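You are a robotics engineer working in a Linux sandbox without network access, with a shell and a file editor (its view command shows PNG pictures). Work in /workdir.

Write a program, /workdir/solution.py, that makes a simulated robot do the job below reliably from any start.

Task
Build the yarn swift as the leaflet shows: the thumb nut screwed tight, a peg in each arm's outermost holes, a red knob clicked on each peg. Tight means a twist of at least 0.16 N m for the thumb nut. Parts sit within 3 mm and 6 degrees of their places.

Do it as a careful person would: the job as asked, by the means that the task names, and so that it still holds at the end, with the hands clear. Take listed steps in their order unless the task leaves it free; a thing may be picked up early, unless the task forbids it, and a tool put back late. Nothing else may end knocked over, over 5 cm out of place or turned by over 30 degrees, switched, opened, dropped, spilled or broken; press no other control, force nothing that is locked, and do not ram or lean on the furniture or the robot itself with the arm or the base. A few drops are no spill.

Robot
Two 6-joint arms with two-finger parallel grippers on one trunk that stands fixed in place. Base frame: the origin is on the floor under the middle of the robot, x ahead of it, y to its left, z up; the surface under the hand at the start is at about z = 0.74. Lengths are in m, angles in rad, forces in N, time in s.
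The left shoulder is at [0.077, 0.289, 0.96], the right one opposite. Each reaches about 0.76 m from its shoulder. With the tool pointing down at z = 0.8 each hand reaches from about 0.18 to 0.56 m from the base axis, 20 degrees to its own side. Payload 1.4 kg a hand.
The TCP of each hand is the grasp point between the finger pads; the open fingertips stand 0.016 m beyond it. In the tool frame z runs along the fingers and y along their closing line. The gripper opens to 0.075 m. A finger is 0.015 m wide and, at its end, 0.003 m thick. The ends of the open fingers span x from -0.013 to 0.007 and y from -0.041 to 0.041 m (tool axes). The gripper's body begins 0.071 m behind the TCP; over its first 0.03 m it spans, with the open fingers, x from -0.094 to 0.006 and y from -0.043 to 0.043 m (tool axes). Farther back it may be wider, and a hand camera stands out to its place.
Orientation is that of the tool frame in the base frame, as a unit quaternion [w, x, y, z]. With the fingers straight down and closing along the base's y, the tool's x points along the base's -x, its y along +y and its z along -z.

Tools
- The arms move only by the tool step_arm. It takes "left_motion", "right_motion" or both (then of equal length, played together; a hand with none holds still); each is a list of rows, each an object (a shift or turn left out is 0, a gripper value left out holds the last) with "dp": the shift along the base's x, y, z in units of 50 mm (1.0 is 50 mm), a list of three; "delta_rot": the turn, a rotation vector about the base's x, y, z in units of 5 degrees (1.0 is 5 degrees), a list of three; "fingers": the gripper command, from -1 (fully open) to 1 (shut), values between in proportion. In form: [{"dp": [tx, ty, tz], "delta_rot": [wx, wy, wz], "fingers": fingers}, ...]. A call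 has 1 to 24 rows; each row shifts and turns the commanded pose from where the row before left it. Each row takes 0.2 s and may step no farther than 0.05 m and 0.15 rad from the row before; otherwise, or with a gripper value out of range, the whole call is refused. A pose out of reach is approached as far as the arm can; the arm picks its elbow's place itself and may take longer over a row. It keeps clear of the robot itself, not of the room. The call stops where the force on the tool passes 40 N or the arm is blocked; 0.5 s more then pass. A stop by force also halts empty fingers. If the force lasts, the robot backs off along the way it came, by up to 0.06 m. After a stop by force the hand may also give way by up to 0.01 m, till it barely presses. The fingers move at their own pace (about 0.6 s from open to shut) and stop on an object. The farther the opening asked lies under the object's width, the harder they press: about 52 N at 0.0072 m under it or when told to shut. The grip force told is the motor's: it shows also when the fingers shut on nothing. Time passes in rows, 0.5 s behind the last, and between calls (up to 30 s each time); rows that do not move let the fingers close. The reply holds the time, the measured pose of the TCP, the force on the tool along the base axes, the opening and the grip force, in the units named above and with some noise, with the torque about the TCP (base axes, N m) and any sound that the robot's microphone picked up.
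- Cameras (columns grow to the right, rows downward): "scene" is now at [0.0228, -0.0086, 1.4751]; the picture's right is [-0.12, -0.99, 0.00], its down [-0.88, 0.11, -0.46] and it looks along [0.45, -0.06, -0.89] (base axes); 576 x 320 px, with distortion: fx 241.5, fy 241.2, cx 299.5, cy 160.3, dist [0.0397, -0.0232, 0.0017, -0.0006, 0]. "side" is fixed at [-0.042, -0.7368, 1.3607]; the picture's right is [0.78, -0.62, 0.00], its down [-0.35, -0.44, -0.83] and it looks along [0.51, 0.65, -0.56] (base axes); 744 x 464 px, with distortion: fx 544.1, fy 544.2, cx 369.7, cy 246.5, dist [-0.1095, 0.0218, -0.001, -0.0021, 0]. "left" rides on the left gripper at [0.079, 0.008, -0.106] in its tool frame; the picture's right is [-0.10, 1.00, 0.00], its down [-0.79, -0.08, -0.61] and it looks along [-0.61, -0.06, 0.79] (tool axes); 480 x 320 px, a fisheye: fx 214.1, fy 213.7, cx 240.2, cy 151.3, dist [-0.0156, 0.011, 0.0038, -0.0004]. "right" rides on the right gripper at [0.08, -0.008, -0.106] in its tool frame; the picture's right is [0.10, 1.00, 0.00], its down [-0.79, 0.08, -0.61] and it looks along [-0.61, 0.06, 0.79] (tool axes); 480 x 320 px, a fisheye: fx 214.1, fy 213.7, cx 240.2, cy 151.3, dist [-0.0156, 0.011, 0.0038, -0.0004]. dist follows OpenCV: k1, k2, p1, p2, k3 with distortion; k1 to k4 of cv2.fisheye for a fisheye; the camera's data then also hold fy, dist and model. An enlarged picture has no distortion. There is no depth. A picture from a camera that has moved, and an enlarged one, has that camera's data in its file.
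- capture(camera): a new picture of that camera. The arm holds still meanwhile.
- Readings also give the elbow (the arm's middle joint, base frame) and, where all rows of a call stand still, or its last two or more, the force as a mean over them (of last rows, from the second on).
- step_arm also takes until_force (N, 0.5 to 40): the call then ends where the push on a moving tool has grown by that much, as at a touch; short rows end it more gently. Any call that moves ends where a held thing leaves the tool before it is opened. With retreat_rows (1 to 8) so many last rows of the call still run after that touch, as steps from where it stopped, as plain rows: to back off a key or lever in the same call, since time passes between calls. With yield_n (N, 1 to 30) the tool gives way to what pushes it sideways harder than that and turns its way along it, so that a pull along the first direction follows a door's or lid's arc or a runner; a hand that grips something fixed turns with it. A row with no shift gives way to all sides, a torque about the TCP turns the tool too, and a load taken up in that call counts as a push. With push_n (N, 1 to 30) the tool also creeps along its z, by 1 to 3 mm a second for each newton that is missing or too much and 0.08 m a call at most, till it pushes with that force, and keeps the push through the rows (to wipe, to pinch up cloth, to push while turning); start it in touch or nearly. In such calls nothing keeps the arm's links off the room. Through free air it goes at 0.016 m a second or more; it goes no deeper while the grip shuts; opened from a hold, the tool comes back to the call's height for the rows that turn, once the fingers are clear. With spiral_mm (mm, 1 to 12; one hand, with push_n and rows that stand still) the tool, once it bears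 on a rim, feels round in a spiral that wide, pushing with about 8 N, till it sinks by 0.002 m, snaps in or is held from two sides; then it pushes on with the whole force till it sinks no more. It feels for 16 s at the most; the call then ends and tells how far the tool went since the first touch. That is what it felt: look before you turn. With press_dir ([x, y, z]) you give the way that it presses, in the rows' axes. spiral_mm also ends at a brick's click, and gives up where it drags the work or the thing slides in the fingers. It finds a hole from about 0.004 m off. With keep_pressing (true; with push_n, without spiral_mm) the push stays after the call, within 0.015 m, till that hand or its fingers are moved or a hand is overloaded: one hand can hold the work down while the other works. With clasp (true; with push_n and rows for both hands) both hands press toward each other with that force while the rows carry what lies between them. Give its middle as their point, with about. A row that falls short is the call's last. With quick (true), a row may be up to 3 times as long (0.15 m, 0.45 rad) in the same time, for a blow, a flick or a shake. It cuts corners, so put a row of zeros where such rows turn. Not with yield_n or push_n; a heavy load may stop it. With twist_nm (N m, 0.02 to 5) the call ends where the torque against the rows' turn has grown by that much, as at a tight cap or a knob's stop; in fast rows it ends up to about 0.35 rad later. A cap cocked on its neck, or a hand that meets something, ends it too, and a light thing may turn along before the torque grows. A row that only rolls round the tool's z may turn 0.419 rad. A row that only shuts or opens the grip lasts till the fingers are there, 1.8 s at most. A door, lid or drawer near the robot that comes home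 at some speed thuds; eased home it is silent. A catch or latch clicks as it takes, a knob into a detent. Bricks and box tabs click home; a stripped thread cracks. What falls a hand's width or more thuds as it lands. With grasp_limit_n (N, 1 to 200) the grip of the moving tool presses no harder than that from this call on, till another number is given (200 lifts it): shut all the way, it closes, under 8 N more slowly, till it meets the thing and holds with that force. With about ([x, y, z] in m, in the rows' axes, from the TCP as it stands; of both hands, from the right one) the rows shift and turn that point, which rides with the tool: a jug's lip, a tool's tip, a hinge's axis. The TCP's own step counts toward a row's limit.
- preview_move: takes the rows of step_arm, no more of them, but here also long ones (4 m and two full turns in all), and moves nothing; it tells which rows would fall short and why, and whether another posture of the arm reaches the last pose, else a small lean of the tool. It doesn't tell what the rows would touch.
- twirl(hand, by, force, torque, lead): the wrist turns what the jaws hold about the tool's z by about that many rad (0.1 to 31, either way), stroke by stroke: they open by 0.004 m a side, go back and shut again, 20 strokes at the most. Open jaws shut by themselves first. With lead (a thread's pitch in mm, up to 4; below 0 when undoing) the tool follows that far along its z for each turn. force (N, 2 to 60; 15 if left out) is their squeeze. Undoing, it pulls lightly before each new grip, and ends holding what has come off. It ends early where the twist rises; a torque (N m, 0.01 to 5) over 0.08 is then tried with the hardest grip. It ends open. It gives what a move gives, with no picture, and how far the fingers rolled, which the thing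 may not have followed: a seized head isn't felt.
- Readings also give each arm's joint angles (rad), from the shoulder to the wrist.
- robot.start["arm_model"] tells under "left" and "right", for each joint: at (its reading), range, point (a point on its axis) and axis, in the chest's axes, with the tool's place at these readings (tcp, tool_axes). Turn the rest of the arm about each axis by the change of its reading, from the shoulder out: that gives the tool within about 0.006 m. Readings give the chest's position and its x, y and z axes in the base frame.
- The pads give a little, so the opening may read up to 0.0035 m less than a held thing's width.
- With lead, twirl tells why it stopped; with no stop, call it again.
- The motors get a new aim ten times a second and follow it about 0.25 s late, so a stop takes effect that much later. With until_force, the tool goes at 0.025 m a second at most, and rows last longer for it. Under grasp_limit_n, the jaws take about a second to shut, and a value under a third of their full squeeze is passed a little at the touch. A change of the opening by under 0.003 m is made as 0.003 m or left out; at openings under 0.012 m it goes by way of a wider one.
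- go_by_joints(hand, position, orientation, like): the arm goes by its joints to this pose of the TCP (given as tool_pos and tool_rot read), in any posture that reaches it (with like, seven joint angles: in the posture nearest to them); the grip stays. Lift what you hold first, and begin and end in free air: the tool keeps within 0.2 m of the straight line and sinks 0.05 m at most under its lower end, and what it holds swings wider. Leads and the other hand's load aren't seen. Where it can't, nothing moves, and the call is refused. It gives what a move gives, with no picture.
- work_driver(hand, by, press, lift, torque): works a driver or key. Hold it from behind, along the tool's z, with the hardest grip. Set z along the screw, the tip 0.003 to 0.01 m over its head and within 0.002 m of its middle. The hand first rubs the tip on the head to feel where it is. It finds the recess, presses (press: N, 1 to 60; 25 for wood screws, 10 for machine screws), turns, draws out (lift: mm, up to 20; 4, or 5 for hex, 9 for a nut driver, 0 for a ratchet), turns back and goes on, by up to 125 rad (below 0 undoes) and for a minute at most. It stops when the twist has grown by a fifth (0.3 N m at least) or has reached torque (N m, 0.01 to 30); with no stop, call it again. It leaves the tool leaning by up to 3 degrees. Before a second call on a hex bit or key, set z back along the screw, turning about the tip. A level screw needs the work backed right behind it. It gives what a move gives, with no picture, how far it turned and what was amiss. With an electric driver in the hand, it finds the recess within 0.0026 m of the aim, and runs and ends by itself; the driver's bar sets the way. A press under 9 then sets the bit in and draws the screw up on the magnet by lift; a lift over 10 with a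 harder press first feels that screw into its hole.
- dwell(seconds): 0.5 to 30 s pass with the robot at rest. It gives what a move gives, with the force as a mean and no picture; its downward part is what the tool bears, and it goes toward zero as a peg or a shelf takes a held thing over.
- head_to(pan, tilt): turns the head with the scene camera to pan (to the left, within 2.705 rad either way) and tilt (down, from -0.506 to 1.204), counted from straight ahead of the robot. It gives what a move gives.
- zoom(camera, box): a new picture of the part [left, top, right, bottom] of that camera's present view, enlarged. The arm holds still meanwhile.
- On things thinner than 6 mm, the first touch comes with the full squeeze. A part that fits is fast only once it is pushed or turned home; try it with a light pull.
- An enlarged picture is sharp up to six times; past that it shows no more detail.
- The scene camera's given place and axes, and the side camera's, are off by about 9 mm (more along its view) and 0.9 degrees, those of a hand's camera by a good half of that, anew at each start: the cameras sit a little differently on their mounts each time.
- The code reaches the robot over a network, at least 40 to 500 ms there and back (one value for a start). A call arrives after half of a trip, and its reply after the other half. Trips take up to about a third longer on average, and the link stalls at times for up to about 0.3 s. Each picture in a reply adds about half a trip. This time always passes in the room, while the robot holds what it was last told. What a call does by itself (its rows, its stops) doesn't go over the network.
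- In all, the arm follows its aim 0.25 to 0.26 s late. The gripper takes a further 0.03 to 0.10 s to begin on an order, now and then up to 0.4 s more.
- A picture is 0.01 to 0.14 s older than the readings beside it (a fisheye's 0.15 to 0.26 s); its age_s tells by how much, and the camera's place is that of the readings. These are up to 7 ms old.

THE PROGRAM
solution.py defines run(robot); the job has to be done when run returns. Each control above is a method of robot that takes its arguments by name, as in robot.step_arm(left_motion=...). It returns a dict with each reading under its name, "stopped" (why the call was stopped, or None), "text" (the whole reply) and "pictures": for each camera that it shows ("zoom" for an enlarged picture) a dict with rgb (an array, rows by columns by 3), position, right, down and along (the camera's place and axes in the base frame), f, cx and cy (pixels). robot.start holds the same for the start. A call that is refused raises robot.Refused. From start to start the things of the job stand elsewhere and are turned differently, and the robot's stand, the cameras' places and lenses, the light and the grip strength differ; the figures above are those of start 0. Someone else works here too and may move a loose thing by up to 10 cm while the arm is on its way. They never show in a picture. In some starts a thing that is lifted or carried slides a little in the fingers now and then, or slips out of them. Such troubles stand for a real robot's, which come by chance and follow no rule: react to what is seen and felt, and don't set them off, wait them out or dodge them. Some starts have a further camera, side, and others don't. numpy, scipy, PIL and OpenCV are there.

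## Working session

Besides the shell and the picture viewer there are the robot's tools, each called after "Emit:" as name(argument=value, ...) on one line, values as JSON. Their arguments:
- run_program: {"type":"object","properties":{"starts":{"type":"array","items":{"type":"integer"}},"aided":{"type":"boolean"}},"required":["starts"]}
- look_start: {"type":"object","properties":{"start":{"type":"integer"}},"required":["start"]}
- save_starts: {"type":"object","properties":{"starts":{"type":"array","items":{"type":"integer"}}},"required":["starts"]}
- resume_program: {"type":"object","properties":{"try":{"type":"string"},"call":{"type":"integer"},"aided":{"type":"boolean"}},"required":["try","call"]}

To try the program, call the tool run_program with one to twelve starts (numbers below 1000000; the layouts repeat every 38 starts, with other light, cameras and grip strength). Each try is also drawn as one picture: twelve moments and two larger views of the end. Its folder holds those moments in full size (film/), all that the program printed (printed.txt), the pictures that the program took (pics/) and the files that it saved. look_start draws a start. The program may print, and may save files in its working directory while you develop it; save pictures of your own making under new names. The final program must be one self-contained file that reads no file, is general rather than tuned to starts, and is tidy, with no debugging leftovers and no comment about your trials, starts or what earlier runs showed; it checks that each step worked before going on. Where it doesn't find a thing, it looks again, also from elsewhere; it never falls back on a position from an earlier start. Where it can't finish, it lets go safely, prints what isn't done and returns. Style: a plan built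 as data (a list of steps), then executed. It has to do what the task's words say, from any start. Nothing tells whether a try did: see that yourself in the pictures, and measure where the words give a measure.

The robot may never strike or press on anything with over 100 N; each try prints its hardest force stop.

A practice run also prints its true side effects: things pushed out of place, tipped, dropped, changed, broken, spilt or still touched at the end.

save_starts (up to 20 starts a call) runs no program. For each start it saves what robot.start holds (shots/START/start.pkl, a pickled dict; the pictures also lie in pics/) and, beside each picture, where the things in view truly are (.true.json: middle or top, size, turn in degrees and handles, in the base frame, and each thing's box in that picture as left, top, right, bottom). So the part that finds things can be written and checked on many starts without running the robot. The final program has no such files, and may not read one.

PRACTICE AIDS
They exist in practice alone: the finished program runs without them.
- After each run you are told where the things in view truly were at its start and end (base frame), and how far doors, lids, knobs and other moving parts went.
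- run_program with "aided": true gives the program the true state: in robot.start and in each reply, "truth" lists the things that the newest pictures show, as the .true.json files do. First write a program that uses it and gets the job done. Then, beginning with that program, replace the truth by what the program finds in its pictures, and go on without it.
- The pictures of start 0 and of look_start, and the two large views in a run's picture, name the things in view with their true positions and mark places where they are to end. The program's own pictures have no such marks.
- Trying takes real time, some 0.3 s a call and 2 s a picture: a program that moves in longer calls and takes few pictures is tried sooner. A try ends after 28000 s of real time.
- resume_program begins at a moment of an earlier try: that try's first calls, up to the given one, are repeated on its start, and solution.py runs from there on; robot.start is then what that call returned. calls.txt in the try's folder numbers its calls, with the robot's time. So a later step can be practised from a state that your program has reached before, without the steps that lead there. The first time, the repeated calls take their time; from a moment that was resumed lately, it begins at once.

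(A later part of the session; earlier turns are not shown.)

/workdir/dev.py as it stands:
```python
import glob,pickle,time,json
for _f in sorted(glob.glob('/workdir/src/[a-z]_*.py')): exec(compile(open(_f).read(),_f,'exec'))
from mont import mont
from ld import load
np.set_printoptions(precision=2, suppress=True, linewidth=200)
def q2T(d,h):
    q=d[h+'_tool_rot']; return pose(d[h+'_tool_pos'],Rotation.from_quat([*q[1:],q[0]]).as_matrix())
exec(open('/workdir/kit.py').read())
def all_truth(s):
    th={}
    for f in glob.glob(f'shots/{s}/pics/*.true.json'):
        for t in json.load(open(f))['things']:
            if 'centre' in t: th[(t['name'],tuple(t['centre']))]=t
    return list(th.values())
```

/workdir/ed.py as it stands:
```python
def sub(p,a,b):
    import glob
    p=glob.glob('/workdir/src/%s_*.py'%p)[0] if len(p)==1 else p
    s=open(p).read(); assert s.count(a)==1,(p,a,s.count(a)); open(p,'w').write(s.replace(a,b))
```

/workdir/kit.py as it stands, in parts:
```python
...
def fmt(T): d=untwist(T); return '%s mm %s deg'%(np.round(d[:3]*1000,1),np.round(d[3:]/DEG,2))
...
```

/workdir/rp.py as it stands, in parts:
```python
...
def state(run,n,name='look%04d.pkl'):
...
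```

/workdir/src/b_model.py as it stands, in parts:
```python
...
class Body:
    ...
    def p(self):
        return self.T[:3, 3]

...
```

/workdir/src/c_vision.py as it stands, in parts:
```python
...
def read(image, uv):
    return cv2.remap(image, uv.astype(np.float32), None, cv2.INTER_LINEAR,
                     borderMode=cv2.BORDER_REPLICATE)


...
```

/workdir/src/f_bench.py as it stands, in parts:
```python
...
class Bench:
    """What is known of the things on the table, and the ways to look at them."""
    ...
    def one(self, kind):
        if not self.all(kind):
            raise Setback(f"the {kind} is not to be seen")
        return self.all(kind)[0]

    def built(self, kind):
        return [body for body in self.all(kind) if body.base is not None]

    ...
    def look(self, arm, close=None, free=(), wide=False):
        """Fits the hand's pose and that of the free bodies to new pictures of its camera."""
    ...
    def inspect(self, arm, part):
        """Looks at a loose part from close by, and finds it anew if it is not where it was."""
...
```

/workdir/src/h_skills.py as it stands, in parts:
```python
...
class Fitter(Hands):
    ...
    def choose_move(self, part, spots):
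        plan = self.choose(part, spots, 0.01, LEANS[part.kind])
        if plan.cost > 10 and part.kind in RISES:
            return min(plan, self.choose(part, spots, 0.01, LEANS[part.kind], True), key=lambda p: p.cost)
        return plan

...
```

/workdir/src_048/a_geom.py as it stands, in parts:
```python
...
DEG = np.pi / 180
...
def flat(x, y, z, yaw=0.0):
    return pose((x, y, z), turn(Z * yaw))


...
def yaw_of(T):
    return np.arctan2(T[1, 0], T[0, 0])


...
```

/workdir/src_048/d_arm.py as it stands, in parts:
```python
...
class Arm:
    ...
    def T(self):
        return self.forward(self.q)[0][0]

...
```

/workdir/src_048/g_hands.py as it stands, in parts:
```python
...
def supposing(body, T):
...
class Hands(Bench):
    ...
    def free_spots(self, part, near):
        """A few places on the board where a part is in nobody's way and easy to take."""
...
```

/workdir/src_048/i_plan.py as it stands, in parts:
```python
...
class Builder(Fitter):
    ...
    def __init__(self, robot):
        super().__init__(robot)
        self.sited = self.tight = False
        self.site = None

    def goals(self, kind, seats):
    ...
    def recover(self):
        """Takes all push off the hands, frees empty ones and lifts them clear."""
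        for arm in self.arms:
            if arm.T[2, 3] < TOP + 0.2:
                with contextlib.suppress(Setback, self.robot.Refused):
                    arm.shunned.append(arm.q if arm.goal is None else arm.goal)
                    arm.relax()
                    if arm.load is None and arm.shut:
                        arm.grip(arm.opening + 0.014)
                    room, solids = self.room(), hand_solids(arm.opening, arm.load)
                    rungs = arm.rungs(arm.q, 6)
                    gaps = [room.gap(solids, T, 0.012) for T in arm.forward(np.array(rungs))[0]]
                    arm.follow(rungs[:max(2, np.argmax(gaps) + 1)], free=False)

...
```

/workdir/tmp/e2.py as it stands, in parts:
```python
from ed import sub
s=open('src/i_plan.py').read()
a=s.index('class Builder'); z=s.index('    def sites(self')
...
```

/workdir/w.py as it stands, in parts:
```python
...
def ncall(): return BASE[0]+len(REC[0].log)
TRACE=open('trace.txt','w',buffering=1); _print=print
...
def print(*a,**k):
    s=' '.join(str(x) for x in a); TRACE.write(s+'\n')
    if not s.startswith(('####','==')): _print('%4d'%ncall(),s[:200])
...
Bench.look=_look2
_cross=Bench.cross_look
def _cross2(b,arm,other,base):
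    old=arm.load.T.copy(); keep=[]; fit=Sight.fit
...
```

```bash
cd /workdir && cat > t68.py <<'E'
from rp import *
b,(arm,close,free,wide)=state('048_start26',646); part=free[0]
b.look(arm,close,free,wide); b.inspect(arm,part)
print(fmt(part.T),part.middle,'foot',b.one('foot').p,yaw_of(b.one('foot').T)/DEG,'LA',yaw_of(b.one('lower arm').T)/DEG,[p.p.round(2) for p in b.built('peg')])
rotor=b.one('lower arm'); spots=b.free_spots(part,part.p)
def job(a):
    t=time.time()
    with supposing(rotor,rotor.T@flat(0,0,0,a*DEG)): plan=b.choose_move(part,spots)
    return a,round(float(plan.cost),1),plan.arm and plan.arm.hand,round(time.time()-t)
import multiprocessing as mp
with mp.Pool(2) as p: print(p.map(job,[0,-12,12,90,180,-90,78,102],1))
E
time python3 t68.py
```

```text
[307.   83.8 755.6] mm [ 65.96 -71.35  65.96] deg [0.3  0.04 0.76] foot [ 0.38 -0.06  0.75] 116.94883682979484 LA 65.91956729397882 [array([ 0.53, -0.12,  0.81]), array([0.23, 0.  , 0.81]), array([0.45, 0.08, 0.81])]
[(0, inf, None, 18), (-12, inf, None, 18), (12, inf, None, 18), (90, inf, None, 17), (180, inf, None, 18), (-90, inf, None, 18), (78, inf, None, 17), (102, inf, None, 18)]
real	1m15.542s
user	2m25.730s
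sys	0m0.134s
```

```bash
cd /workdir && python3 - <<'E'
from ed import sub
sub('i','''        except (Setback, robot.Refused) as trouble:
''','''        except (Setback, robot.Refused, ValueError, IndexError, cv2.error) as trouble:
''')
E
sed -n 150,200p w.py | cut -c1-200; cat mk.py
```

```text
    else: factory=made
    done=[0]
    for k,(name,action,*a) in enumerate(PLAN):
        def step(b,*a,action=action,name=name,k=k):
            globals()['Builder']=made
            if ncall()>done[0]:
                done[0]=ncall(); checkpoint(b,'real %.0fs'%(time.time()-T00))
            if k>=UNTIL or ncall()>MAXCALLS: raise Stop()
            n=ncall(); action(b,*a)
            if ncall()>n: print('#### done:',name,ncall()-n,'calls')
        PLAN[k]=(name,step,*a)
    done[0]=BASE[0]; Builder=factory
    global TRIES; TRIES=min(TRIES,MAXTRIES)
    try: _run(r)
    except Stop: print('stopped')
    except Exception: traceback.print_exc(file=sys.stdout)
    finally:
        for i,(n,k,x) in enumerate(r.log):
            for c,p in x.get('pictures',{}).items():
                f='p%04d_%s.png'%(BASE[0]+i+1,c)
                if SAVEPICS: cv2.imwrite(f,np.asarray(p['rgb']))
                p['rgb']=f
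        r.save(); print('total calls',ncall(),'real %.0fs'%(time.time()-T00),'cpu %.0f'%time.process_time(),{k:round(v) for k,v in SPENT.items()})
import sys
"""python3 mk.py -> final solution.py ; python3 mk.py w [NAME=value ...] -> with dev wrapper"""
import sys,glob
s=''.join(open(f).read() for f in sorted(glob.glob('/workdir/src/[a-z]_*.py')))
if len(sys.argv)>1:
    s+='\n\n'+open('/workdir/kit.py').read()+'\nRESUME=None;UNTIL=99;MAXCALLS=2500;MAXTRIES=9;OVERLAYS=1;STATES=1;SAVEPICS=1;SEED=0;DROP={}\n'+'\n'.join(sys.argv[2:])+'\n'+open('/workdir/w.py').read()
    if sys.argv[1]!='w': s+=open(sys.argv[1]).read()
open('/workdir/solution.py','w').write(s)
compile(s,'solution.py','exec')
```

```bash
cd /workdir && python3 - <<'E'
from ed import sub
sub('i','''        except (Setback, robot.Refused, ValueError, IndexError, cv2.error) as trouble:
''','''        except builder.troubles as trouble:
''')
sub('i','''        self.site = None
''','''        self.site, self.troubles = None, (Setback, robot.Refused, ValueError, IndexError, cv2.error)
''')
s=open('src/i_plan.py').read()
s=s.replace('contextlib.suppress(Setback, self.robot.Refused)','contextlib.suppress(*self.troubles)')
open('src/i_plan.py','w').write(s)
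sub('/workdir/w.py',"            n=ncall(); action(b,*a)\n","            n=ncall()\n            try: action(b,*a)\n            except (ValueError,IndexError,cv2.error): print('CRASH',traceback.format_exc()[-600:].replace('\\n',' / ')[-190:]); TRACE.write(traceback.format_exc()); raise\n")
sub('/workdir/w.py',"_cross=Bench.cross_look\n","_cross=Bench.cross_look\n")
E
grep -n "def _P\|class _P" -A8 kit.py | head -30; grep -n "^def checkpoint" -A8 kit.py; grep -n "^class Rec" -A25 kit.py | cut -c1-160
```

```text
51:class _P(pickle.Pickler):
52-    def persistent_id(s,o):
53-        if isinstance(o,Rec): return 'ROBOT'
54-        if isinstance(o,type) and globals().get(o.__name__) is o and o.__module__ not in ('builtins',) and not o.__module__.startswith(('numpy','scipy')): return o.__name__
55-def checkpoint(b,tag,extra=None):
56-    n=BASE[0]+len(b.robot.log); f=open('state_%d.pkl'%n,'wb')
57-    _P(f).dump((b,extra)); print('== checkpoint',tag,'call',n)
58-BASE=[0]
59-def restore(r,run,n):
55:def checkpoint(b,tag,extra=None):
56-    n=BASE[0]+len(b.robot.log); f=open('state_%d.pkl'%n,'wb')
57-    _P(f).dump((b,extra)); print('== checkpoint',tag,'call',n)
58-BASE=[0]
59-def restore(r,run,n):
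60-    import glob
61-    class U(pickle.Unpickler):
62-        def persistent_load(s,i): return r if i=='ROBOT' else globals()[i]
63-    BASE[0]=n; return U(open(glob.glob('/workdir/runs/%s/state_%d.pkl'%(run,n))[0],'rb')).load()
4:class Rec:
5-    def __init__(s,robot): s.r=robot; s.start=robot.start; s.Refused=robot.Refused; s.log=[]
6-    def __getattr__(s,n):
7-        if n.startswith('__') or n=='r': raise AttributeError(n)
8-        def f(**k):
9-            t=time.time(); r=getattr(s.r,n)(**k); s.log.append((n,k,r)); SPENT[n]+=time.time()-t; return r
10-        return f
11-    def save(s): pickle.dump((s.start,s.log),open('log.pkl','wb'))
12-def down(p,yaw=0,pitch=0): return pose(p,turn(Z*yaw*DEG)@turn(-Y*pitch*DEG)@np.diag([-1.,1,-1]))
13-def err(goal,T): return pose_errors(goal[None],T[None])[0]*np.r_[[1000]*3,[57.3]*3]
14-def truth_bodies(truth):
15-    out=[]; seen=set()
16-    w=[t for t in truth if t['name']=='thrust washer'][0]['centre']; o=np.array([w[0]+.01,w[1]-.19,.749])
17-    for t in truth:
18-        if 'yaw' not in t or (t['name'],tuple(t['centre'])) in seen: continue
19-        seen.add((t['name'],tuple(t['centre'])))
20-        c=np.array(t['centre']); n=t['name']; yaw=t['yaw']*DEG
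21-        k={'cross foot':'cross foot','swift spacer':'spacer','thrust washer':'washer','thumb nut':'nut','swift peg':'peg','peg knob':'knob'}.get(n)
22-        if n=='swift arm': k='upper arm' if t['tilt']>90 else 'lower arm'
23-        if not k: continue
24-        R=turn(Z*yaw)
25-        if 5<t['tilt']<170:
26-            d=c-o; out_=np.array([-1.,0,0]) if d[0]<-140 else np.array([1.,0,0]) if d[0]>160 else np.array([0,np.sign(d[1]),0])
27-            out_=np.array([-1.,0,0]) if d[0]<-.14 else np.array([1.,0,0]) if d[0]>.16 else out_
28-            if t['tilt']>80: out_=heading(yaw)
29-            R=turn(np.cross(Z,out_)*t['tilt']*DEG)@turn(Z*np.arctan2(out_[1],out_[0]))
```

```bash
cd /workdir && python3 - <<'E'
from ed import sub
sub('i','''        self.site, self.troubles = None, (Setback, robot.Refused, ValueError, IndexError, cv2.error)
''','''        self.site = None

    @property
    def troubles(self):
        """What a step may end with, besides success; odd pictures can upset the arithmetic."""
        return Setback, self.robot.Refused, ValueError, IndexError, cv2.error
''')
E
python3 mk.py w MAXTRIES=6 && echo built && cat dry.sh && timeout 500 ./dry.sh 1 2>&1 | tail -5
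```

```text
built
#!/bin/bash
# dry.sh S... : planner dry run on two cores
cd /workdir; A=(); B=(); i=0; for s in "$@"; do if (( i++ % 2 )); then B+=($s); else A+=($s); fi; done
(OMP_NUM_THREADS=1 python3 t7.py ${A[@]} > tmp/a.txt 2>&1 & OMP_NUM_THREADS=1 python3 t7.py ${B[@]} > tmp/b.txt 2>&1; wait)
cat tmp/a.txt tmp/b.txt | sed -e 's/ along 0 roll 0//g; s/ along 0 roll -0//g; s/pitch /p/g; s/along /a/g; s/roll /r/g; s/ r0\]/]/g' | cut -c1-900
1 [ 0.43 -0.08  0.75] []
   foot[c10.1 r p0 a37] -> [-42.  -0.] 14 cross foot[c5.2 l p-8 a28] yaw 59 spacer[c3.2 r p20] -> [ 95. -20.] 59 spacer[c2.8 l p20] washer[c1.0 l p20] lower arm[c10.1 l p24 a24 r9] yaw 135 upper arm[c4.4 r p8 a28 r5] yaw -135 nut[c2.2 r p12] stroke r 239 p0 TURN 14 peg[c2.1 r p12] peg[c2.2 r p20] peg[c3.8 r p36] TURN 90 peg[c2.1 r p12] knob[c2.3 r p12] knob[c2.7 r p-4] knob[c6.8 r p-36] -> [ 85. -60.] -90 TURN 90 knob[c2.6 r p12] TURN 45 knob[c2.7 r p4] -> [ -50. -111.] 84 TURN -44 TURN 90 knob[c2.5 r p12] TURN -89 13s
```

Emit:
run_program(starts=[76,77,78,79,80,81,82,84,85,86,87,88])

```text
start 76: the program ran to its end; ended at 1322 s after 810 calls; force stops 0; side effects: none; picture: runs/049_start76/film.png
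truly, at the start (base frame, m): cross foot middle [0.555, 0.195, 0.758], turned -88.0 degrees; swift spacer middle [0.317, 0.04, 0.762], turned -148.0 degrees; thrust washer middle [0.475, 0.11, 0.76], turned -90.0 degrees; swift arm middle [0.625, 0.135, 0.758], turned -90.0 degrees; swift arm middle [0.625, -0.295, 0.758], turned -90.0 degrees; swift peg middle [0.54, -0.313, 0.796], turned -90.0 degrees; swift peg middle [0.54, -0.358, 0.796], turned -90.0 degrees; swift peg middle [0.54, -0.403, 0.796], turned -90.0 degrees; swift peg middle [0.54, -0.448, 0.796], turned -90.0 degrees; thumb nut middle [0.405, 0.087, 0.758], turned 165.0 degrees; peg knob middle [0.516, -0.501, 0.754], turned -147.0 degrees; peg knob middle [0.467, -0.226, 0.759], turned 30.0 degrees; peg knob middle [0.344, -0.433, 0.759], turned -117.0 degrees; peg knob middle [0.317, -0.215, 0.75], turned 20.0 degrees
truly, at the end (base frame, m): cross foot middle [0.429, -0.097, 0.758], turned -52.0 degrees; swift spacer middle [0.429, -0.097, 0.784], turned -123.0 degrees; thrust washer middle [0.43, -0.097, 0.804], turned -123.0 degrees; swift arm middle [0.429, -0.097, 0.816], turned -141.0 degrees; swift arm middle [0.429, -0.097, 0.816], turned -53.0 degrees; swift peg middle [0.554, 0.003, 0.854], turned -125.0 degrees; swift peg middle [0.304, -0.198, 0.854], turned -156.0 degrees; swift peg middle [0.332, 0.03, 0.855], turned -148.0 degrees; swift peg middle [0.526, -0.225, 0.854], turned -126.0 degrees; thumb nut middle [0.429, -0.097, 0.836], turned 132.0 degrees; peg knob middle [0.526, -0.225, 0.9], turned 92.0 degrees; peg knob middle [0.332, 0.03, 0.901], turned 16.0 degrees; peg knob middle [0.554, 0.003, 0.901], turned -118.0 degrees; peg knob middle [0.304, -0.198, 0.901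], turned 138.0 degrees; swift foot middle [0.429, -0.097, 0.794], turned 37.0 degrees
 175 the lower arm did not go in; once more
 180 put the arm with its notch up on the bolt: the lower arm has turned in the fingers, or its place has
 221 the lower arm did not go in; once more
 226 put the arm with its notch up on the bolt: the lower arm has turned in the fingers, or its place has
 810 The yarn swift is built.
 810 total calls 810 real 2689s cpu 159 {'head_to': 1, 'step_arm': 2047, 'capture': 169, 'zoom': 242}

start 77: the program ran to its end; ended at 1273 s after 692 calls; force stops 0; side effects: none; picture: runs/049_start77/film.png
truly, at the start (base frame, m): cross foot middle [0.505, 0.195, 0.758], turned -88.0 degrees; swift spacer middle [0.266, 0.18, 0.762], turned 80.0 degrees; thrust washer middle [0.425, 0.11, 0.76], turned -90.0 degrees; swift arm middle [0.575, 0.135, 0.758], turned -90.0 degrees; swift arm middle [0.575, -0.295, 0.758], turned -90.0 degrees; swift peg middle [0.49, -0.313, 0.796], turned -90.0 degrees; swift peg middle [0.49, -0.358, 0.796], turned -90.0 degrees; swift peg middle [0.49, -0.403, 0.796], turned -90.0 degrees; swift peg middle [0.49, -0.448, 0.796], turned -90.0 degrees; thumb nut middle [0.304, 0.112, 0.758], turned -86.0 degrees; peg knob middle [0.275, -0.34, 0.755], turned -42.0 degrees; peg knob middle [0.452, -0.41, 0.759], turned -108.0 degrees; peg knob middle [0.352, -0.303, 0.759], turned 100.0 degrees; peg knob middle [0.455, -0.209, 0.759], turned -84.0 degrees; swift foot middle [0.435, -0.08, 0.794], turned -45.0 degrees; swift project board middle [0.445, -0.08, 0.753], turned -90.0 degrees
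truly, at the end (base frame, m): cross foot middle [0.387, -0.077, 0.758], turned 60.0 degrees; swift spacer middle [0.387, -0.078, 0.784], turned 32.0 degrees; thrust washer middle [0.388, -0.078, 0.804], turned -103.0 degrees; swift arm middle [0.387, -0.078, 0.816], turned 152.0 degrees; swift arm middle [0.387, -0.078, 0.816], turned 62.0 degrees; swift peg middle [0.529, -0.153, 0.854], turned 152.0 degrees; swift peg middle [0.463, 0.063, 0.855], turned 103.0 degrees; swift peg middle [0.246, -0.003, 0.854], turned 120.0 degrees; swift peg middle [0.312, -0.22, 0.853], turned 152.0 degrees; thumb nut middle [0.387, -0.077, 0.836], turned -106.0 degrees; peg knob middle [0.246, -0.003, 0.901], turned 122.0 degrees; peg knob middle [0.529, -0.153, 0.901], turned 148.0 degrees; peg knob middle [0.462, 0.063, 0.902], turned -74.0 degrees; peg knob middle [0.312, -0.22, 0.9], turned 47.0 degrees; swift foot middle [0.387, -0.077, 0.794], turned -31.0 degrees; swift project board middle [0.445, -0.08, 0.753], turned -90.0 degrees
truly, parts that move: second right window handle turns from 0 (shut) to 90 (open) degrees: 0 at the start, 0 to 0 on the way, 0 at the end
 692 The yarn swift is built.
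 692 total calls 692 real 2572s cpu 104 {'head_to': 1, 'step_arm': 2014, 'capture': 152, 'zoom': 228}

start 78: the program ran to its end; ended at 1184 s after 712 calls; force stops 0; side effects: none; picture: runs/049_start78/film.png
truly, at the start (base frame, m): cross foot middle [0.505, 0.295, 0.758], turned -88.0 degrees; swift spacer middle [0.37, 0.16, 0.766], turned -90.0 degrees; thrust washer middle [0.425, 0.21, 0.76], turned -90.0 degrees; swift arm middle [0.575, 0.235, 0.758], turned -90.0 degrees; swift arm middle [0.575, -0.195, 0.758], turned -90.0 degrees; swift peg middle [0.49, -0.213, 0.796], turned -90.0 degrees; swift peg middle [0.49, -0.258, 0.796], turned -90.0 degrees; swift peg middle [0.49, -0.303, 0.796], turned -90.0 degrees; swift peg middle [0.49, -0.348, 0.796], turned -90.0 degrees; thumb nut middle [0.291, 0.227, 0.758], turned 99.0 degrees; peg knob middle [0.306, -0.039, 0.759], turned -17.0 degrees; peg knob middle [0.517, -0.124, 0.759], turned -103.0 degrees; peg knob middle [0.307, -0.325, 0.759], turned -17.0 degrees; peg knob middle [0.393, -0.404, 0.75], turned 138.0 degrees; swift foot middle [0.435, 0.02, 0.794], turned -45.0 degrees; swift project board middle [0.445, 0.02, 0.753], turned -90.0 degrees
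truly, at the end (base frame, m): cross foot middle [0.405, 0.052, 0.758], turned -138.0 degrees; swift spacer middle [0.406, 0.052, 0.784], turned -118.0 degrees; thrust washer middle [0.406, 0.052, 0.804], turned -118.0 degrees; swift arm middle [0.406, 0.052, 0.816], turned 133.0 degrees; swift arm middle [0.406, 0.052, 0.816], turned 43.0 degrees; swift peg middle [0.515, -0.065, 0.854], turned 152.0 degrees; swift peg middle [0.288, -0.057, 0.853], turned 74.0 degrees; swift peg middle [0.523, 0.161, 0.855], turned 144.0 degrees; swift peg middle [0.297, 0.169, 0.854], turned 118.0 degrees; thumb nut middle [0.405, 0.052, 0.836], turned 66.0 degrees; peg knob middle [0.297, 0.169, 0.901], turned -58.0 degrees; peg knob middle [0.288, -0.058, 0.9], turned -32.0 degrees; peg knob middle [0.523, 0.161, 0.902], turned -137.0 degrees; peg knob middle [0.515, -0.066, 0.901], turned 7.0 degrees; swift foot middle [0.405, 0.052, 0.794], turned -49.0 degrees; red jumper middle [0.483, -0.649, 0.767], its own corners (two of the hem, then the upper outer ends) [[0.492, -0.556, 0.745], [0.535, -0.761, 0.742], [0.472, -0.67, 0.741], [0.46, -0.657, 0.741]], the middle of its top edge [0.555, -0.674, 0.742], 15% lying open
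 712 The yarn swift is built.
 712 total calls 712 real 2481s cpu 127 {'head_to': 1, 'step_arm': 1954, 'capture': 145, 'zoom': 189}

start 79: the program ran to its end; ended at 1258 s after 700 calls; force stops 0; side effects: none; picture: runs/049_start79/film.png
truly, at the start (base frame, m): cross foot middle [0.555, 0.145, 0.758], turned -88.0 degrees; swift spacer middle [0.387, 0.103, 0.766], turned -34.0 degrees; thrust washer middle [0.475, 0.06, 0.76], turned -90.0 degrees; swift arm middle [0.625, 0.085, 0.758], turned -90.0 degrees; swift arm middle [0.625, -0.345, 0.758], turned -90.0 degrees; swift peg middle [0.54, -0.363, 0.796], turned -90.0 degrees; swift peg middle [0.54, -0.408, 0.796], turned -90.0 degrees; swift peg middle [0.54, -0.453, 0.796], turned -90.0 degrees; swift peg middle [0.54, -0.498, 0.796], turned -90.0 degrees; thumb nut middle [0.483, 0.222, 0.758], turned 75.0 degrees; peg knob middle [0.556, -0.318, 0.759], turned 123.0 degrees; peg knob middle [0.456, -0.505, 0.759], turned -114.0 degrees; peg knob middle [0.504, -0.513, 0.759], turned 120.0 degrees; peg knob middle [0.488, -0.457, 0.759], turned -42.0 degrees
truly, at the end (base frame, m): cross foot middle [0.436, -0.129, 0.758], turned -71.0 degrees; swift spacer middle [0.437, -0.128, 0.784], turned -61.0 degrees; thrust washer middle [0.437, -0.129, 0.804], turned -106.0 degrees; swift arm middle [0.436, -0.129, 0.816], turned -159.0 degrees; swift arm middle [0.436, -0.129, 0.816], turned 112.0 degrees; swift peg middle [0.287, -0.187, 0.854], turned -160.0 degrees; swift peg middle [0.586, -0.071, 0.854], turned -112.0 degrees; swift peg middle [0.375, 0.019, 0.855], turned 111.0 degrees; swift peg middle [0.498, -0.277, 0.853], turned -122.0 degrees; thumb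 nut middle [0.436, -0.129, 0.836], turned 68.0 degrees; peg knob middle [0.287, -0.187, 0.901], turned -159.0 degrees; peg knob middle [0.586, -0.071, 0.901], turned 129.0 degrees; peg knob middle [0.376, 0.018, 0.902], turned -35.0 degrees; peg knob middle [0.498, -0.277, 0.9], turned -153.0 degrees; swift foot middle [0.436, -0.129, 0.794], turned 18.0 degrees; swift project board middle [0.495, -0.13, 0.753], turned -90.0 degrees
 131 put the arm with its notch up on the bolt: the lower arm has left the fingers
 700 The yarn swift is built.
 700 total calls 700 real 2637s cpu 121 {'head_to': 1, 'step_arm': 2081, 'capture': 144, 'zoom': 217}

start 80: the program ran to its end; ended at 1132 s after 655 calls; force stops 0; side effects: none; picture: runs/049_start80/film.png
truly, at the start (base frame, m): cross foot middle [0.455, 0.145, 0.758], turned -88.0 degrees; swift spacer middle [0.245, 0.137, 0.766], turned -77.0 degrees; thrust washer middle [0.375, 0.06, 0.76], turned -90.0 degrees; swift arm middle [0.525, 0.085, 0.758], turned -90.0 degrees; swift arm middle [0.525, -0.345, 0.758], turned -90.0 degrees; swift peg middle [0.44, -0.363, 0.796], turned -90.0 degrees; swift peg middle [0.44, -0.408, 0.796], turned -90.0 degrees; swift peg middle [0.44, -0.453, 0.796], turned -90.0 degrees; swift peg middle [0.44, -0.498, 0.796], turned -90.0 degrees; thumb nut middle [0.313, 0.14, 0.758], turned 152.0 degrees; peg knob middle [0.256, -0.208, 0.759], turned -139.0 degrees; peg knob middle [0.381, -0.361, 0.759], turned 111.0 degrees; peg knob middle [0.238, -0.493, 0.759], turned 111.0 degrees; peg knob middle [0.343, -0.467, 0.759], turned 104.0 degrees; swift foot middle [0.385, -0.13, 0.794], turned -45.0 degrees; swift project board middle [0.395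, -0.13, 0.753], turned -90.0 degrees
truly, at the end (base frame, m): cross foot middle [0.36, -0.098, 0.758], turned 60.0 degrees; swift spacer middle [0.361, -0.099, 0.784], turned -123.0 degrees; thrust washer middle [0.361, -0.099, 0.804], turned -78.0 degrees; swift arm middle [0.361, -0.098, 0.816], turned 148.0 degrees; swift arm middle [0.361, -0.098, 0.816], turned -121.0 degrees; swift peg middle [0.497, -0.183, 0.854], turned 161.0 degrees; swift peg middle [0.443, 0.04, 0.853], turned 30.0 degrees; swift peg middle [0.28, -0.236, 0.855], turned 166.0 degrees; swift peg middle [0.225, -0.013, 0.854], turned 132.0 degrees; thumb nut middle [0.36, -0.098, 0.836], turned 131.0 degrees; peg knob middle [0.225, -0.013, 0.901], turned -137.0 degrees; peg knob middle [0.28, -0.236, 0.902], turned -88.0 degrees; peg knob middle [0.443, 0.04, 0.9], turned 153.0 degrees; peg knob middle [0.497, -0.183, 0.901], turned -105.0 degrees; swift project board middle [0.395, -0.13, 0.753], turned -90.0 degrees; swift foot middle [0.36, -0.098, 0.794], turned -31.0 degrees
 655 The yarn swift is built.
 655 total calls 655 real 2394s cpu 104 {'head_to': 1, 'step_arm': 1889, 'capture': 140, 'zoom': 184}

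start 81: the program ran to its end; ended at 1112 s after 643 calls; force stops 0; side effects: none; picture: runs/049_start81/film.png
truly, at the start (base frame, m): cross foot middle [0.505, 0.145, 0.758], turned -88.0 degrees; swift spacer middle [0.338, 0.114, 0.766], turned -73.0 degrees; thrust washer middle [0.425, 0.06, 0.76], turned -90.0 degrees; swift arm middle [0.575, 0.085, 0.758], turned -90.0 degrees; swift arm middle [0.575, -0.345, 0.758], turned -90.0 degrees; swift peg middle [0.49, -0.363, 0.796], turned -90.0 degrees; swift peg middle [0.49, -0.408, 0.796], turned -90.0 degrees; swift peg middle [0.49, -0.453, 0.796], turned -90.0 degrees; swift peg middle [0.49, -0.498, 0.796], turned -90.0 degrees; thumb nut middle [0.33, 0.017, 0.758], turned 65.0 degrees; peg knob middle [0.418, -0.49, 0.759], turned -171.0 degrees; peg knob middle [0.318, -0.533, 0.759], turned 53.0 degrees; peg knob middle [0.314, -0.341, 0.759], turned 150.0 degrees; peg knob middle [0.272, -0.47, 0.75], turned -116.0 degrees; red jumper middle [0.483, -0.799, 0.767], its own corners (two of the hem, then the upper outer ends) [[0.492, -0.706, 0.745], [0.535, -0.911, 0.742], [0.472, -0.82, 0.741], [0.46, -0.807, 0.741]], the middle of its top edge [0.555, -0.824, 0.742], 15% lying open
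truly, at the end (base frame, m): cross foot middle [0.404, -0.103, 0.758], turned -76.0 degrees; swift spacer middle [0.404, -0.103, 0.784], turned -103.0 degrees; thrust washer middle [0.404, -0.103, 0.804], turned -101.0 degrees; swift arm middle [0.405, -0.103, 0.816], turned -169.0 degrees; swift arm middle [0.405, -0.103, 0.816], turned -77.0 degrees; swift peg middle [0.369, 0.053, 0.855], turned 89.0 degrees; swift peg middle [0.44, -0.259, 0.853], turned 147.0 degrees; swift peg middle [0.561, -0.071, 0.854], turned 146.0 degrees; swift peg middle [0.248, -0.135, 0.854], turned 147.0 degrees; thumb nut middle [0.404, -0.103, 0.836], turned 91.0 degrees; peg knob middle [0.44, -0.259, 0.9], turned 78.0 degrees; peg knob middle [0.561, -0.071, 0.901], turned -52.0 degrees; peg knob middle [0.369, 0.052, 0.902], turned -19.0 degrees; peg knob middle [0.248, -0.135, 0.901], turned 3.0 degrees; swift foot middle [0.404, -0.103, 0.794], turned 14.0 degrees; swift project board middle [0.445, -0.13, 0.753], turned -90.0 degrees
 643 The yarn swift is built.
 643 total calls 643 real 2461s cpu 110 {'head_to': 1, 'step_arm': 1941, 'capture': 145, 'zoom': 189}

start 82: the program ran to its end; ended at 1481 s after 743 calls; force stops 0; side effects: none; picture: runs/049_start82/film.png
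truly, at the start (base frame, m): cross foot middle [0.505, 0.295, 0.758], turned -88.0 degrees; swift spacer middle [0.273, 0.149, 0.763], turned -121.0 degrees; thrust washer middle [0.425, 0.21, 0.76], turned -90.0 degrees; swift arm middle [0.575, 0.235, 0.758], turned -90.0 degrees; swift arm middle [0.575, -0.195, 0.758], turned -90.0 degrees; swift peg middle [0.49, -0.213, 0.796], turned -90.0 degrees; swift peg middle [0.49, -0.258, 0.796], turned -90.0 degrees; swift peg middle [0.49, -0.303, 0.796], turned -90.0 degrees; swift peg middle [0.49, -0.348, 0.796], turned -90.0 degrees; thumb nut middle [0.263, 0.308, 0.754], turned 91.0 degrees; peg knob middle [0.288, -0.37, 0.759], turned 97.0 degrees; peg knob middle [0.428, -0.203, 0.759], turned -29.0 degrees; peg knob middle [0.358, -0.345, 0.759], turned 177.0 degrees; peg knob middle [0.296, -0.031, 0.759], turned -19.0 degrees; swift foot middle [0.435, 0.02, 0.794], turned -45.0 degrees; swift project board middle [0.445, 0.02, 0.753], turned -90.0 degrees
truly, at the end (base frame, m): cross foot middle [0.409, 0.05, 0.758], turned 14.0 degrees; swift spacer middle [0.409, 0.05, 0.784], turned -79.0 degrees; thrust washer middle [0.409, 0.05, 0.804], turned -124.0 degrees; swift arm middle [0.409, 0.049, 0.816], turned -79.0 degrees; swift arm middle [0.409, 0.049, 0.816], turned 12.0 degrees; swift peg middle [0.44, -0.108, 0.854], turned 135.0 degrees; swift peg middle [0.378, 0.207, 0.854], turned 113.0 degrees; swift peg middle [0.565, 0.084, 0.855], turned 146.0 degrees; swift peg middle [0.252, 0.015, 0.853], turned -156.0 degrees; thumb nut middle [0.409, 0.05, 0.836], turned -42.0 degrees; peg knob middle [0.44, -0.108, 0.901], turned -120.0 degrees; peg knob middle [0.378, 0.207, 0.901],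 turned -81.0 degrees; peg knob middle [0.252, 0.015, 0.9], turned 130.0 degrees; peg knob middle [0.565, 0.084, 0.902], turned -48.0 degrees; red jumper middle [0.483, -0.649, 0.767], its own corners (two of the hem, then the upper outer ends) [[0.492, -0.556, 0.745], [0.535, -0.761, 0.742], [0.472, -0.67, 0.741], [0.46, -0.657, 0.741]], the middle of its top edge [0.555, -0.674, 0.742], 15% lying open; swift foot middle [0.409, 0.05, 0.794], turned -77.0 degrees
  55 lap the cross foot over the foot: the left hand does not reach the cross foot's place
 743 The yarn swift is built.
 743 total calls 743 real 2836s cpu 124 {'head_to': 1, 'step_arm': 2210, 'capture': 190, 'zoom': 252}

start 84: the program ran to its end; ended at 1506 s after 720 calls; force stops 0; side effects: none; picture: runs/049_start84/film.png
truly, at the start (base frame, m): cross foot middle [0.455, 0.345, 0.758], turned -88.0 degrees; swift spacer middle [0.226, 0.346, 0.764], turned 123.0 degrees; thrust washer middle [0.375, 0.26, 0.76], turned -90.0 degrees; swift arm middle [0.523, 0.249, 0.758], turned 91.0 degrees; swift arm middle [0.525, -0.145, 0.758], turned -90.0 degrees; swift peg middle [0.44, -0.162, 0.796], turned -90.0 degrees; swift peg middle [0.44, -0.207, 0.796], turned -90.0 degrees; swift peg middle [0.44, -0.252, 0.796], turned -90.0 degrees; swift peg middle [0.44, -0.297, 0.796], turned -90.0 degrees; thumb nut middle [0.392, 0.438, 0.758], turned 156.0 degrees; peg knob middle [0.244, -0.236, 0.759], turned -130.0 degrees; peg knob middle [0.24, 0.046, 0.759], turned 48.0 degrees; peg knob middle [0.48, -0.06, 0.759], turned 136.0 degrees; peg knob middle [0.479, -0.215, 0.759], turned 42.0 degrees; red jumper middle [0.433, -0.599, 0.767], its own corners (two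 of the hem, then the upper outer ends) [[0.442, -0.506, 0.745], [0.486, -0.711, 0.742], [0.423, -0.62, 0.741], [0.411, -0.607, 0.741]], the middle of its top edge [0.505, -0.623, 0.742], 15% lying open; swift foot middle [0.385, 0.07, 0.794], turned -45.0 degrees
truly, at the end (base frame, m): cross foot middle [0.385, 0.074, 0.758], turned -135.0 degrees; swift spacer middle [0.386, 0.074, 0.784], turned 136.0 degrees; thrust washer middle [0.386, 0.074, 0.804], turned -89.0 degrees; swift arm middle [0.386, 0.074, 0.816], turned 134.0 degrees; swift arm middle [0.386, 0.074, 0.816], turned -134.0 degrees; swift peg middle [0.497, -0.04, 0.854], turned -78.0 degrees; swift peg middle [0.274, 0.189, 0.854], turned -26.0 degrees; swift peg middle [0.498, 0.189, 0.854], turned 31.0 degrees; swift peg middle [0.274, -0.04, 0.855], turned -45.0 degrees; thumb nut middle [0.385, 0.074, 0.836], turned 99.0 degrees; peg knob middle [0.498, 0.189, 0.9], turned 62.0 degrees; peg knob middle [0.497, -0.04, 0.901], turned 135.0 degrees; peg knob middle [0.274, 0.189, 0.901], turned 93.0 degrees; peg knob middle [0.274, -0.04, 0.901], turned -166.0 degrees; red jumper middle [0.433, -0.599, 0.767], its own corners (two of the hem, then the upper outer ends) [[0.442, -0.506, 0.745], [0.486, -0.711, 0.742], [0.423, -0.62, 0.741], [0.411, -0.607, 0.741]], the middle of its top edge [0.505, -0.623, 0.742], 15% lying open; swift foot middle [0.385, 0.074, 0.794], turned -45.0 degrees
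 720 The yarn swift is built.
 720 total calls 720 real 2931s cpu 130 {'head_to': 1, 'step_arm': 2291, 'capture': 189, 'zoom': 249}

start 85: the program ran to its end; ended at 1057 s after 672 calls; force stops 0; side effects: none; picture: runs/049_start85/film.png
truly, at the start (base frame, m): cross foot middle [0.455, 0.245, 0.758], turned -88.0 degrees; swift spacer middle [0.386, 0.279, 0.766], turned -124.0 degrees; thrust washer middle [0.375, 0.16, 0.76], turned -90.0 degrees; swift arm middle [0.525, 0.185, 0.758], turned -90.0 degrees; swift arm middle [0.525, -0.245, 0.758], turned -90.0 degrees; swift peg middle [0.44, -0.262, 0.796], turned -90.0 degrees; swift peg middle [0.44, -0.307, 0.796], turned -90.0 degrees; swift peg middle [0.44, -0.352, 0.796], turned -90.0 degrees; swift peg middle [0.44, -0.397, 0.796], turned -90.0 degrees; thumb nut middle [0.319, 0.32, 0.758], turned 168.0 degrees; peg knob middle [0.343, -0.46, 0.75], turned -122.0 degrees; peg knob middle [0.347, -0.183, 0.759], turned -158.0 degrees; peg knob middle [0.243, -0.024, 0.759], turned -143.0 degrees; peg knob middle [0.282, -0.264, 0.759], turned -17.0 degrees; swift foot middle [0.385, -0.03, 0.794], turned -45.0 degrees; swift project board middle [0.395, -0.03, 0.753], turned -90.0 degrees
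truly, at the end (base frame, m): cross foot middle [0.38, -0.024, 0.758], turned 45.0 degrees; swift spacer middle [0.381, -0.024, 0.784], turned -169.0 degrees; thrust washer middle [0.381, -0.024, 0.804], turned -79.0 degrees; swift arm middle [0.381, -0.024, 0.816], turned 135.0 degrees; swift arm middle [0.381, -0.024, 0.816], turned 46.0 degrees; swift peg middle [0.495, -0.136, 0.854], turned 153.0 degrees; swift peg middle [0.491, 0.091, 0.855], turned 135.0 degrees; swift peg middle [0.27, -0.14, 0.853], turned -167.0 degrees; swift peg middle [0.267, 0.088, 0.854], turned 125.0 degrees; thumb nut middle [0.381, -0.024, 0.836], turned -161.0 degrees; peg knob middle [0.495, -0.136, 0.901], turned -178.0 degrees; peg knob middle [0.491, 0.091, 0.902], turned 42.0 degrees; peg knob middle [0.269, -0.14, 0.9], turned -36.0 degrees; peg knob middle [0.267, 0.088, 0.901], turned -59.0 degrees; red jumper middle [0.433, -0.699, 0.767], its own corners (two of the hem, then the upper outer ends) [[0.442, -0.606, 0.745], [0.486, -0.811, 0.742], [0.423, -0.72, 0.741], [0.411, -0.707, 0.741]], the middle of its top edge [0.505, -0.723, 0.742], 15% lying open
 162 the lower arm did not go in; once more
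 672 The yarn swift is built.
 672 total calls 672 real 2358s cpu 106 {'head_to': 1, 'step_arm': 1855, 'capture': 136, 'zoom': 189}

start 86: the program ran to its end; ended at 1023 s after 659 calls; force stops 0; side effects: none; picture: runs/049_start86/film.png
truly, at the start (base frame, m): cross foot middle [0.555, 0.245, 0.758], turned -88.0 degrees; swift spacer middle [0.489, 0.309, 0.766], turned -143.0 degrees; thrust washer middle [0.475, 0.16, 0.76], turned -90.0 degrees; swift arm middle [0.625, 0.185, 0.758], turned -90.0 degrees; swift arm middle [0.625, -0.245, 0.758], turned -90.0 degrees; swift peg middle [0.54, -0.263, 0.796], turned -90.0 degrees; swift peg middle [0.54, -0.308, 0.796], turned -90.0 degrees; swift peg middle [0.54, -0.353, 0.796], turned -90.0 degrees; swift peg middle [0.54, -0.398, 0.796], turned -90.0 degrees; thumb nut middle [0.317, -0.058, 0.749], turned -9.0 degrees; peg knob middle [0.382, -0.25, 0.759], turned 128.0 degrees; peg knob middle [0.344, -0.366, 0.759], turned -171.0 degrees; peg knob middle [0.346, -0.428, 0.759], turned 24.0 degrees; peg knob middle [0.43, -0.395, 0.759], turned 77.0 degrees; swift foot middle [0.485, -0.03, 0.794], turned -45.0 degrees; swift project board middle [0.495, -0.03, 0.753], turned -90.0 degrees
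truly, at the end (base frame, m): cross foot middle [0.437, -0.026, 0.758], turned -113.0 degrees; swift spacer middle [0.438, -0.026, 0.784], turned 170.0 degrees; thrust washer middle [0.438, -0.026, 0.804], turned -99.0 degrees; swift arm middle [0.438, -0.027, 0.816], turned 159.0 degrees; swift arm middle [0.438, -0.026, 0.816], turned 69.0 degrees; swift peg middle [0.496, 0.123, 0.854], turned 106.0 degrees; swift peg middle [0.587, -0.085, 0.854], turned 153.0 degrees; swift peg middle [0.38, -0.176, 0.854], turned 115.0 degrees; swift peg middle [0.289, 0.031, 0.854], turned 129.0 degrees; thumb nut middle [0.438, -0.026, 0.836], turned -27.0 degrees; peg knob middle [0.587, -0.085, 0.901], turned -11.0 degrees; peg knob middle [0.289, 0.031, 0.901], turned -106.0 degrees; peg knob middle [0.38, -0.176, 0.901], turned -168.0 degrees; peg knob middle [0.496, 0.123, 0.901], turned -73.0 degrees
truly, parts that move: second right window handle turns from 0 (shut) to 90 (open) degrees: 0 at the start, 0 to 0 on the way, 0 at the end
 659 The yarn swift is built.
 659 total calls 659 real 2325s cpu 113 {'head_to': 1, 'step_arm': 1861, 'capture': 116, 'zoom': 168}

start 87: the program ran to its end; ended at 1223 s after 713 calls; force stops 0; side effects: none; picture: runs/049_start87/film.png
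truly, at the start (base frame, m): cross foot middle [0.455, 0.195, 0.758], turned -88.0 degrees; swift spacer middle [0.226, 0.05, 0.764], turned -77.0 degrees; thrust washer middle [0.375, 0.11, 0.76], turned -90.0 degrees; swift arm middle [0.525, 0.135, 0.758], turned -90.0 degrees; swift arm middle [0.525, -0.295, 0.758], turned -90.0 degrees; swift peg middle [0.44, -0.313, 0.796], turned -90.0 degrees; swift peg middle [0.44, -0.358, 0.796], turned -90.0 degrees; swift peg middle [0.44, -0.403, 0.796], turned -90.0 degrees; swift peg middle [0.44, -0.448, 0.796], turned -90.0 degrees; thumb nut middle [0.24, 0.208, 0.758], turned 61.0 degrees; peg knob middle [0.429, -0.225, 0.759], turned -97.0 degrees; peg knob middle [0.483, -0.349, 0.759], turned -81.0 degrees; peg knob middle [0.225, -0.122, 0.755], turned -120.0 degrees; peg knob middle [0.387, -0.277, 0.759], turned 156.0 degrees; swift foot middle [0.385, -0.08, 0.794], turned -45.0 degrees; swift project board middle [0.395, -0.08, 0.753], turned -90.0 degrees
truly, at the end (base frame, m): cross foot middle [0.37, -0.083, 0.758], turned 60.0 degrees; swift spacer middle [0.37, -0.084, 0.784], turned 130.0 degrees; thrust washer middle [0.37, -0.084, 0.804], turned -95.0 degrees; swift arm middle [0.37, -0.084, 0.816], turned 150.0 degrees; swift arm middle [0.37, -0.084, 0.816], turned -121.0 degrees; swift peg middle [0.453, 0.054, 0.853], turned 13.0 degrees; swift peg middle [0.288, -0.22, 0.855], turned 151.0 degrees; swift peg middle [0.51, -0.163, 0.854], turned 163.0 degrees; swift peg middle [0.231, -0.004, 0.854], turned 140.0 degrees; thumb nut middle [0.37, -0.084, 0.836], turned 15.0 degrees; peg knob middle [0.453, 0.054, 0.9], turned -81.0 degrees; peg knob middle [0.288, -0.22, 0.902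], turned 83.0 degrees; peg knob middle [0.231, -0.004, 0.901], turned -130.0 degrees; peg knob middle [0.51, -0.163, 0.901], turned -91.0 degrees; swift foot middle [0.37, -0.084, 0.794], turned -31.0 degrees; swift project board middle [0.395, -0.08, 0.753], turned -90.0 degrees
 485 the peg did not go in; once more
 713 The yarn swift is built.
 713 total calls 713 real 2541s cpu 110 {'head_to': 1, 'step_arm': 2003, 'capture': 148, 'zoom': 203}

start 88: the program ran to its end; ended at 1280 s after 666 calls; force stops 0; side effects: none; picture: runs/049_start88/film.png
truly, at the start (base frame, m): cross foot middle [0.505, 0.345, 0.758], turned -88.0 degrees; swift spacer middle [0.305, 0.37, 0.766], turned -102.0 degrees; thrust washer middle [0.425, 0.26, 0.76], turned -90.0 degrees; swift arm middle [0.575, 0.285, 0.758], turned -90.0 degrees; swift arm middle [0.575, -0.145, 0.758], turned -90.0 degrees; swift peg middle [0.49, -0.163, 0.796], turned -90.0 degrees; swift peg middle [0.49, -0.208, 0.796], turned -90.0 degrees; swift peg middle [0.49, -0.253, 0.796], turned -90.0 degrees; swift peg middle [0.49, -0.298, 0.796], turned -90.0 degrees; thumb nut middle [0.298, 0.244, 0.758], turned -46.0 degrees; peg knob middle [0.298, 0.034, 0.759], turned 107.0 degrees; peg knob middle [0.344, -0.156, 0.759], turned -34.0 degrees; peg knob middle [0.465, -0.071, 0.759], turned 134.0 degrees; peg knob middle [0.387, -0.205, 0.759], turned 51.0 degrees; swift foot middle [0.435, 0.07, 0.794], turned -45.0 degrees; red jumper middle [0.483, -0.599, 0.767], its own corners (two of the hem, then the upper outer ends) [[0.492, -0.506, 0.745], [0.535, -0.711, 0.742], [0.472, -0.62, 0.741], [0.46, -0.607, 0.741]], the middle of its top edge [0.555, -0.624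, 0.742], 15% lying open
truly, at the end (base frame, m): cross foot middle [0.405, 0.092, 0.758], turned -136.0 degrees; swift spacer middle [0.405, 0.093, 0.784], turned -148.0 degrees; thrust washer middle [0.405, 0.092, 0.804], turned -120.0 degrees; swift arm middle [0.405, 0.093, 0.816], turned 134.0 degrees; swift arm middle [0.405, 0.093, 0.816], turned -136.0 degrees; swift peg middle [0.516, -0.023, 0.854], turned -80.0 degrees; swift peg middle [0.519, 0.205, 0.854], turned 118.0 degrees; swift peg middle [0.294, 0.208, 0.854], turned -136.0 degrees; swift peg middle [0.291, -0.019, 0.854], turned -45.0 degrees; thumb nut middle [0.405, 0.092, 0.836], turned -73.0 degrees; peg knob middle [0.291, -0.019, 0.901], turned -73.0 degrees; peg knob middle [0.294, 0.208, 0.901], turned -102.0 degrees; peg knob middle [0.516, -0.023, 0.901], turned -17.0 degrees; peg knob middle [0.519, 0.205, 0.901], turned -101.0 degrees; swift foot middle [0.405, 0.092, 0.794], turned -47.0 degrees; red jumper middle [0.483, -0.599, 0.767], its own corners (two of the hem, then the upper outer ends) [[0.492, -0.506, 0.745], [0.535, -0.711, 0.742], [0.472, -0.62, 0.741], [0.46, -0.607, 0.741]], the middle of its top edge [0.555, -0.624, 0.742], 15% lying open
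 666 The yarn swift is built.
 666 total calls 666 real 2693s cpu 109 {'head_to': 1, 'step_arm': 2159, 'capture': 151, 'zoom': 219}
```

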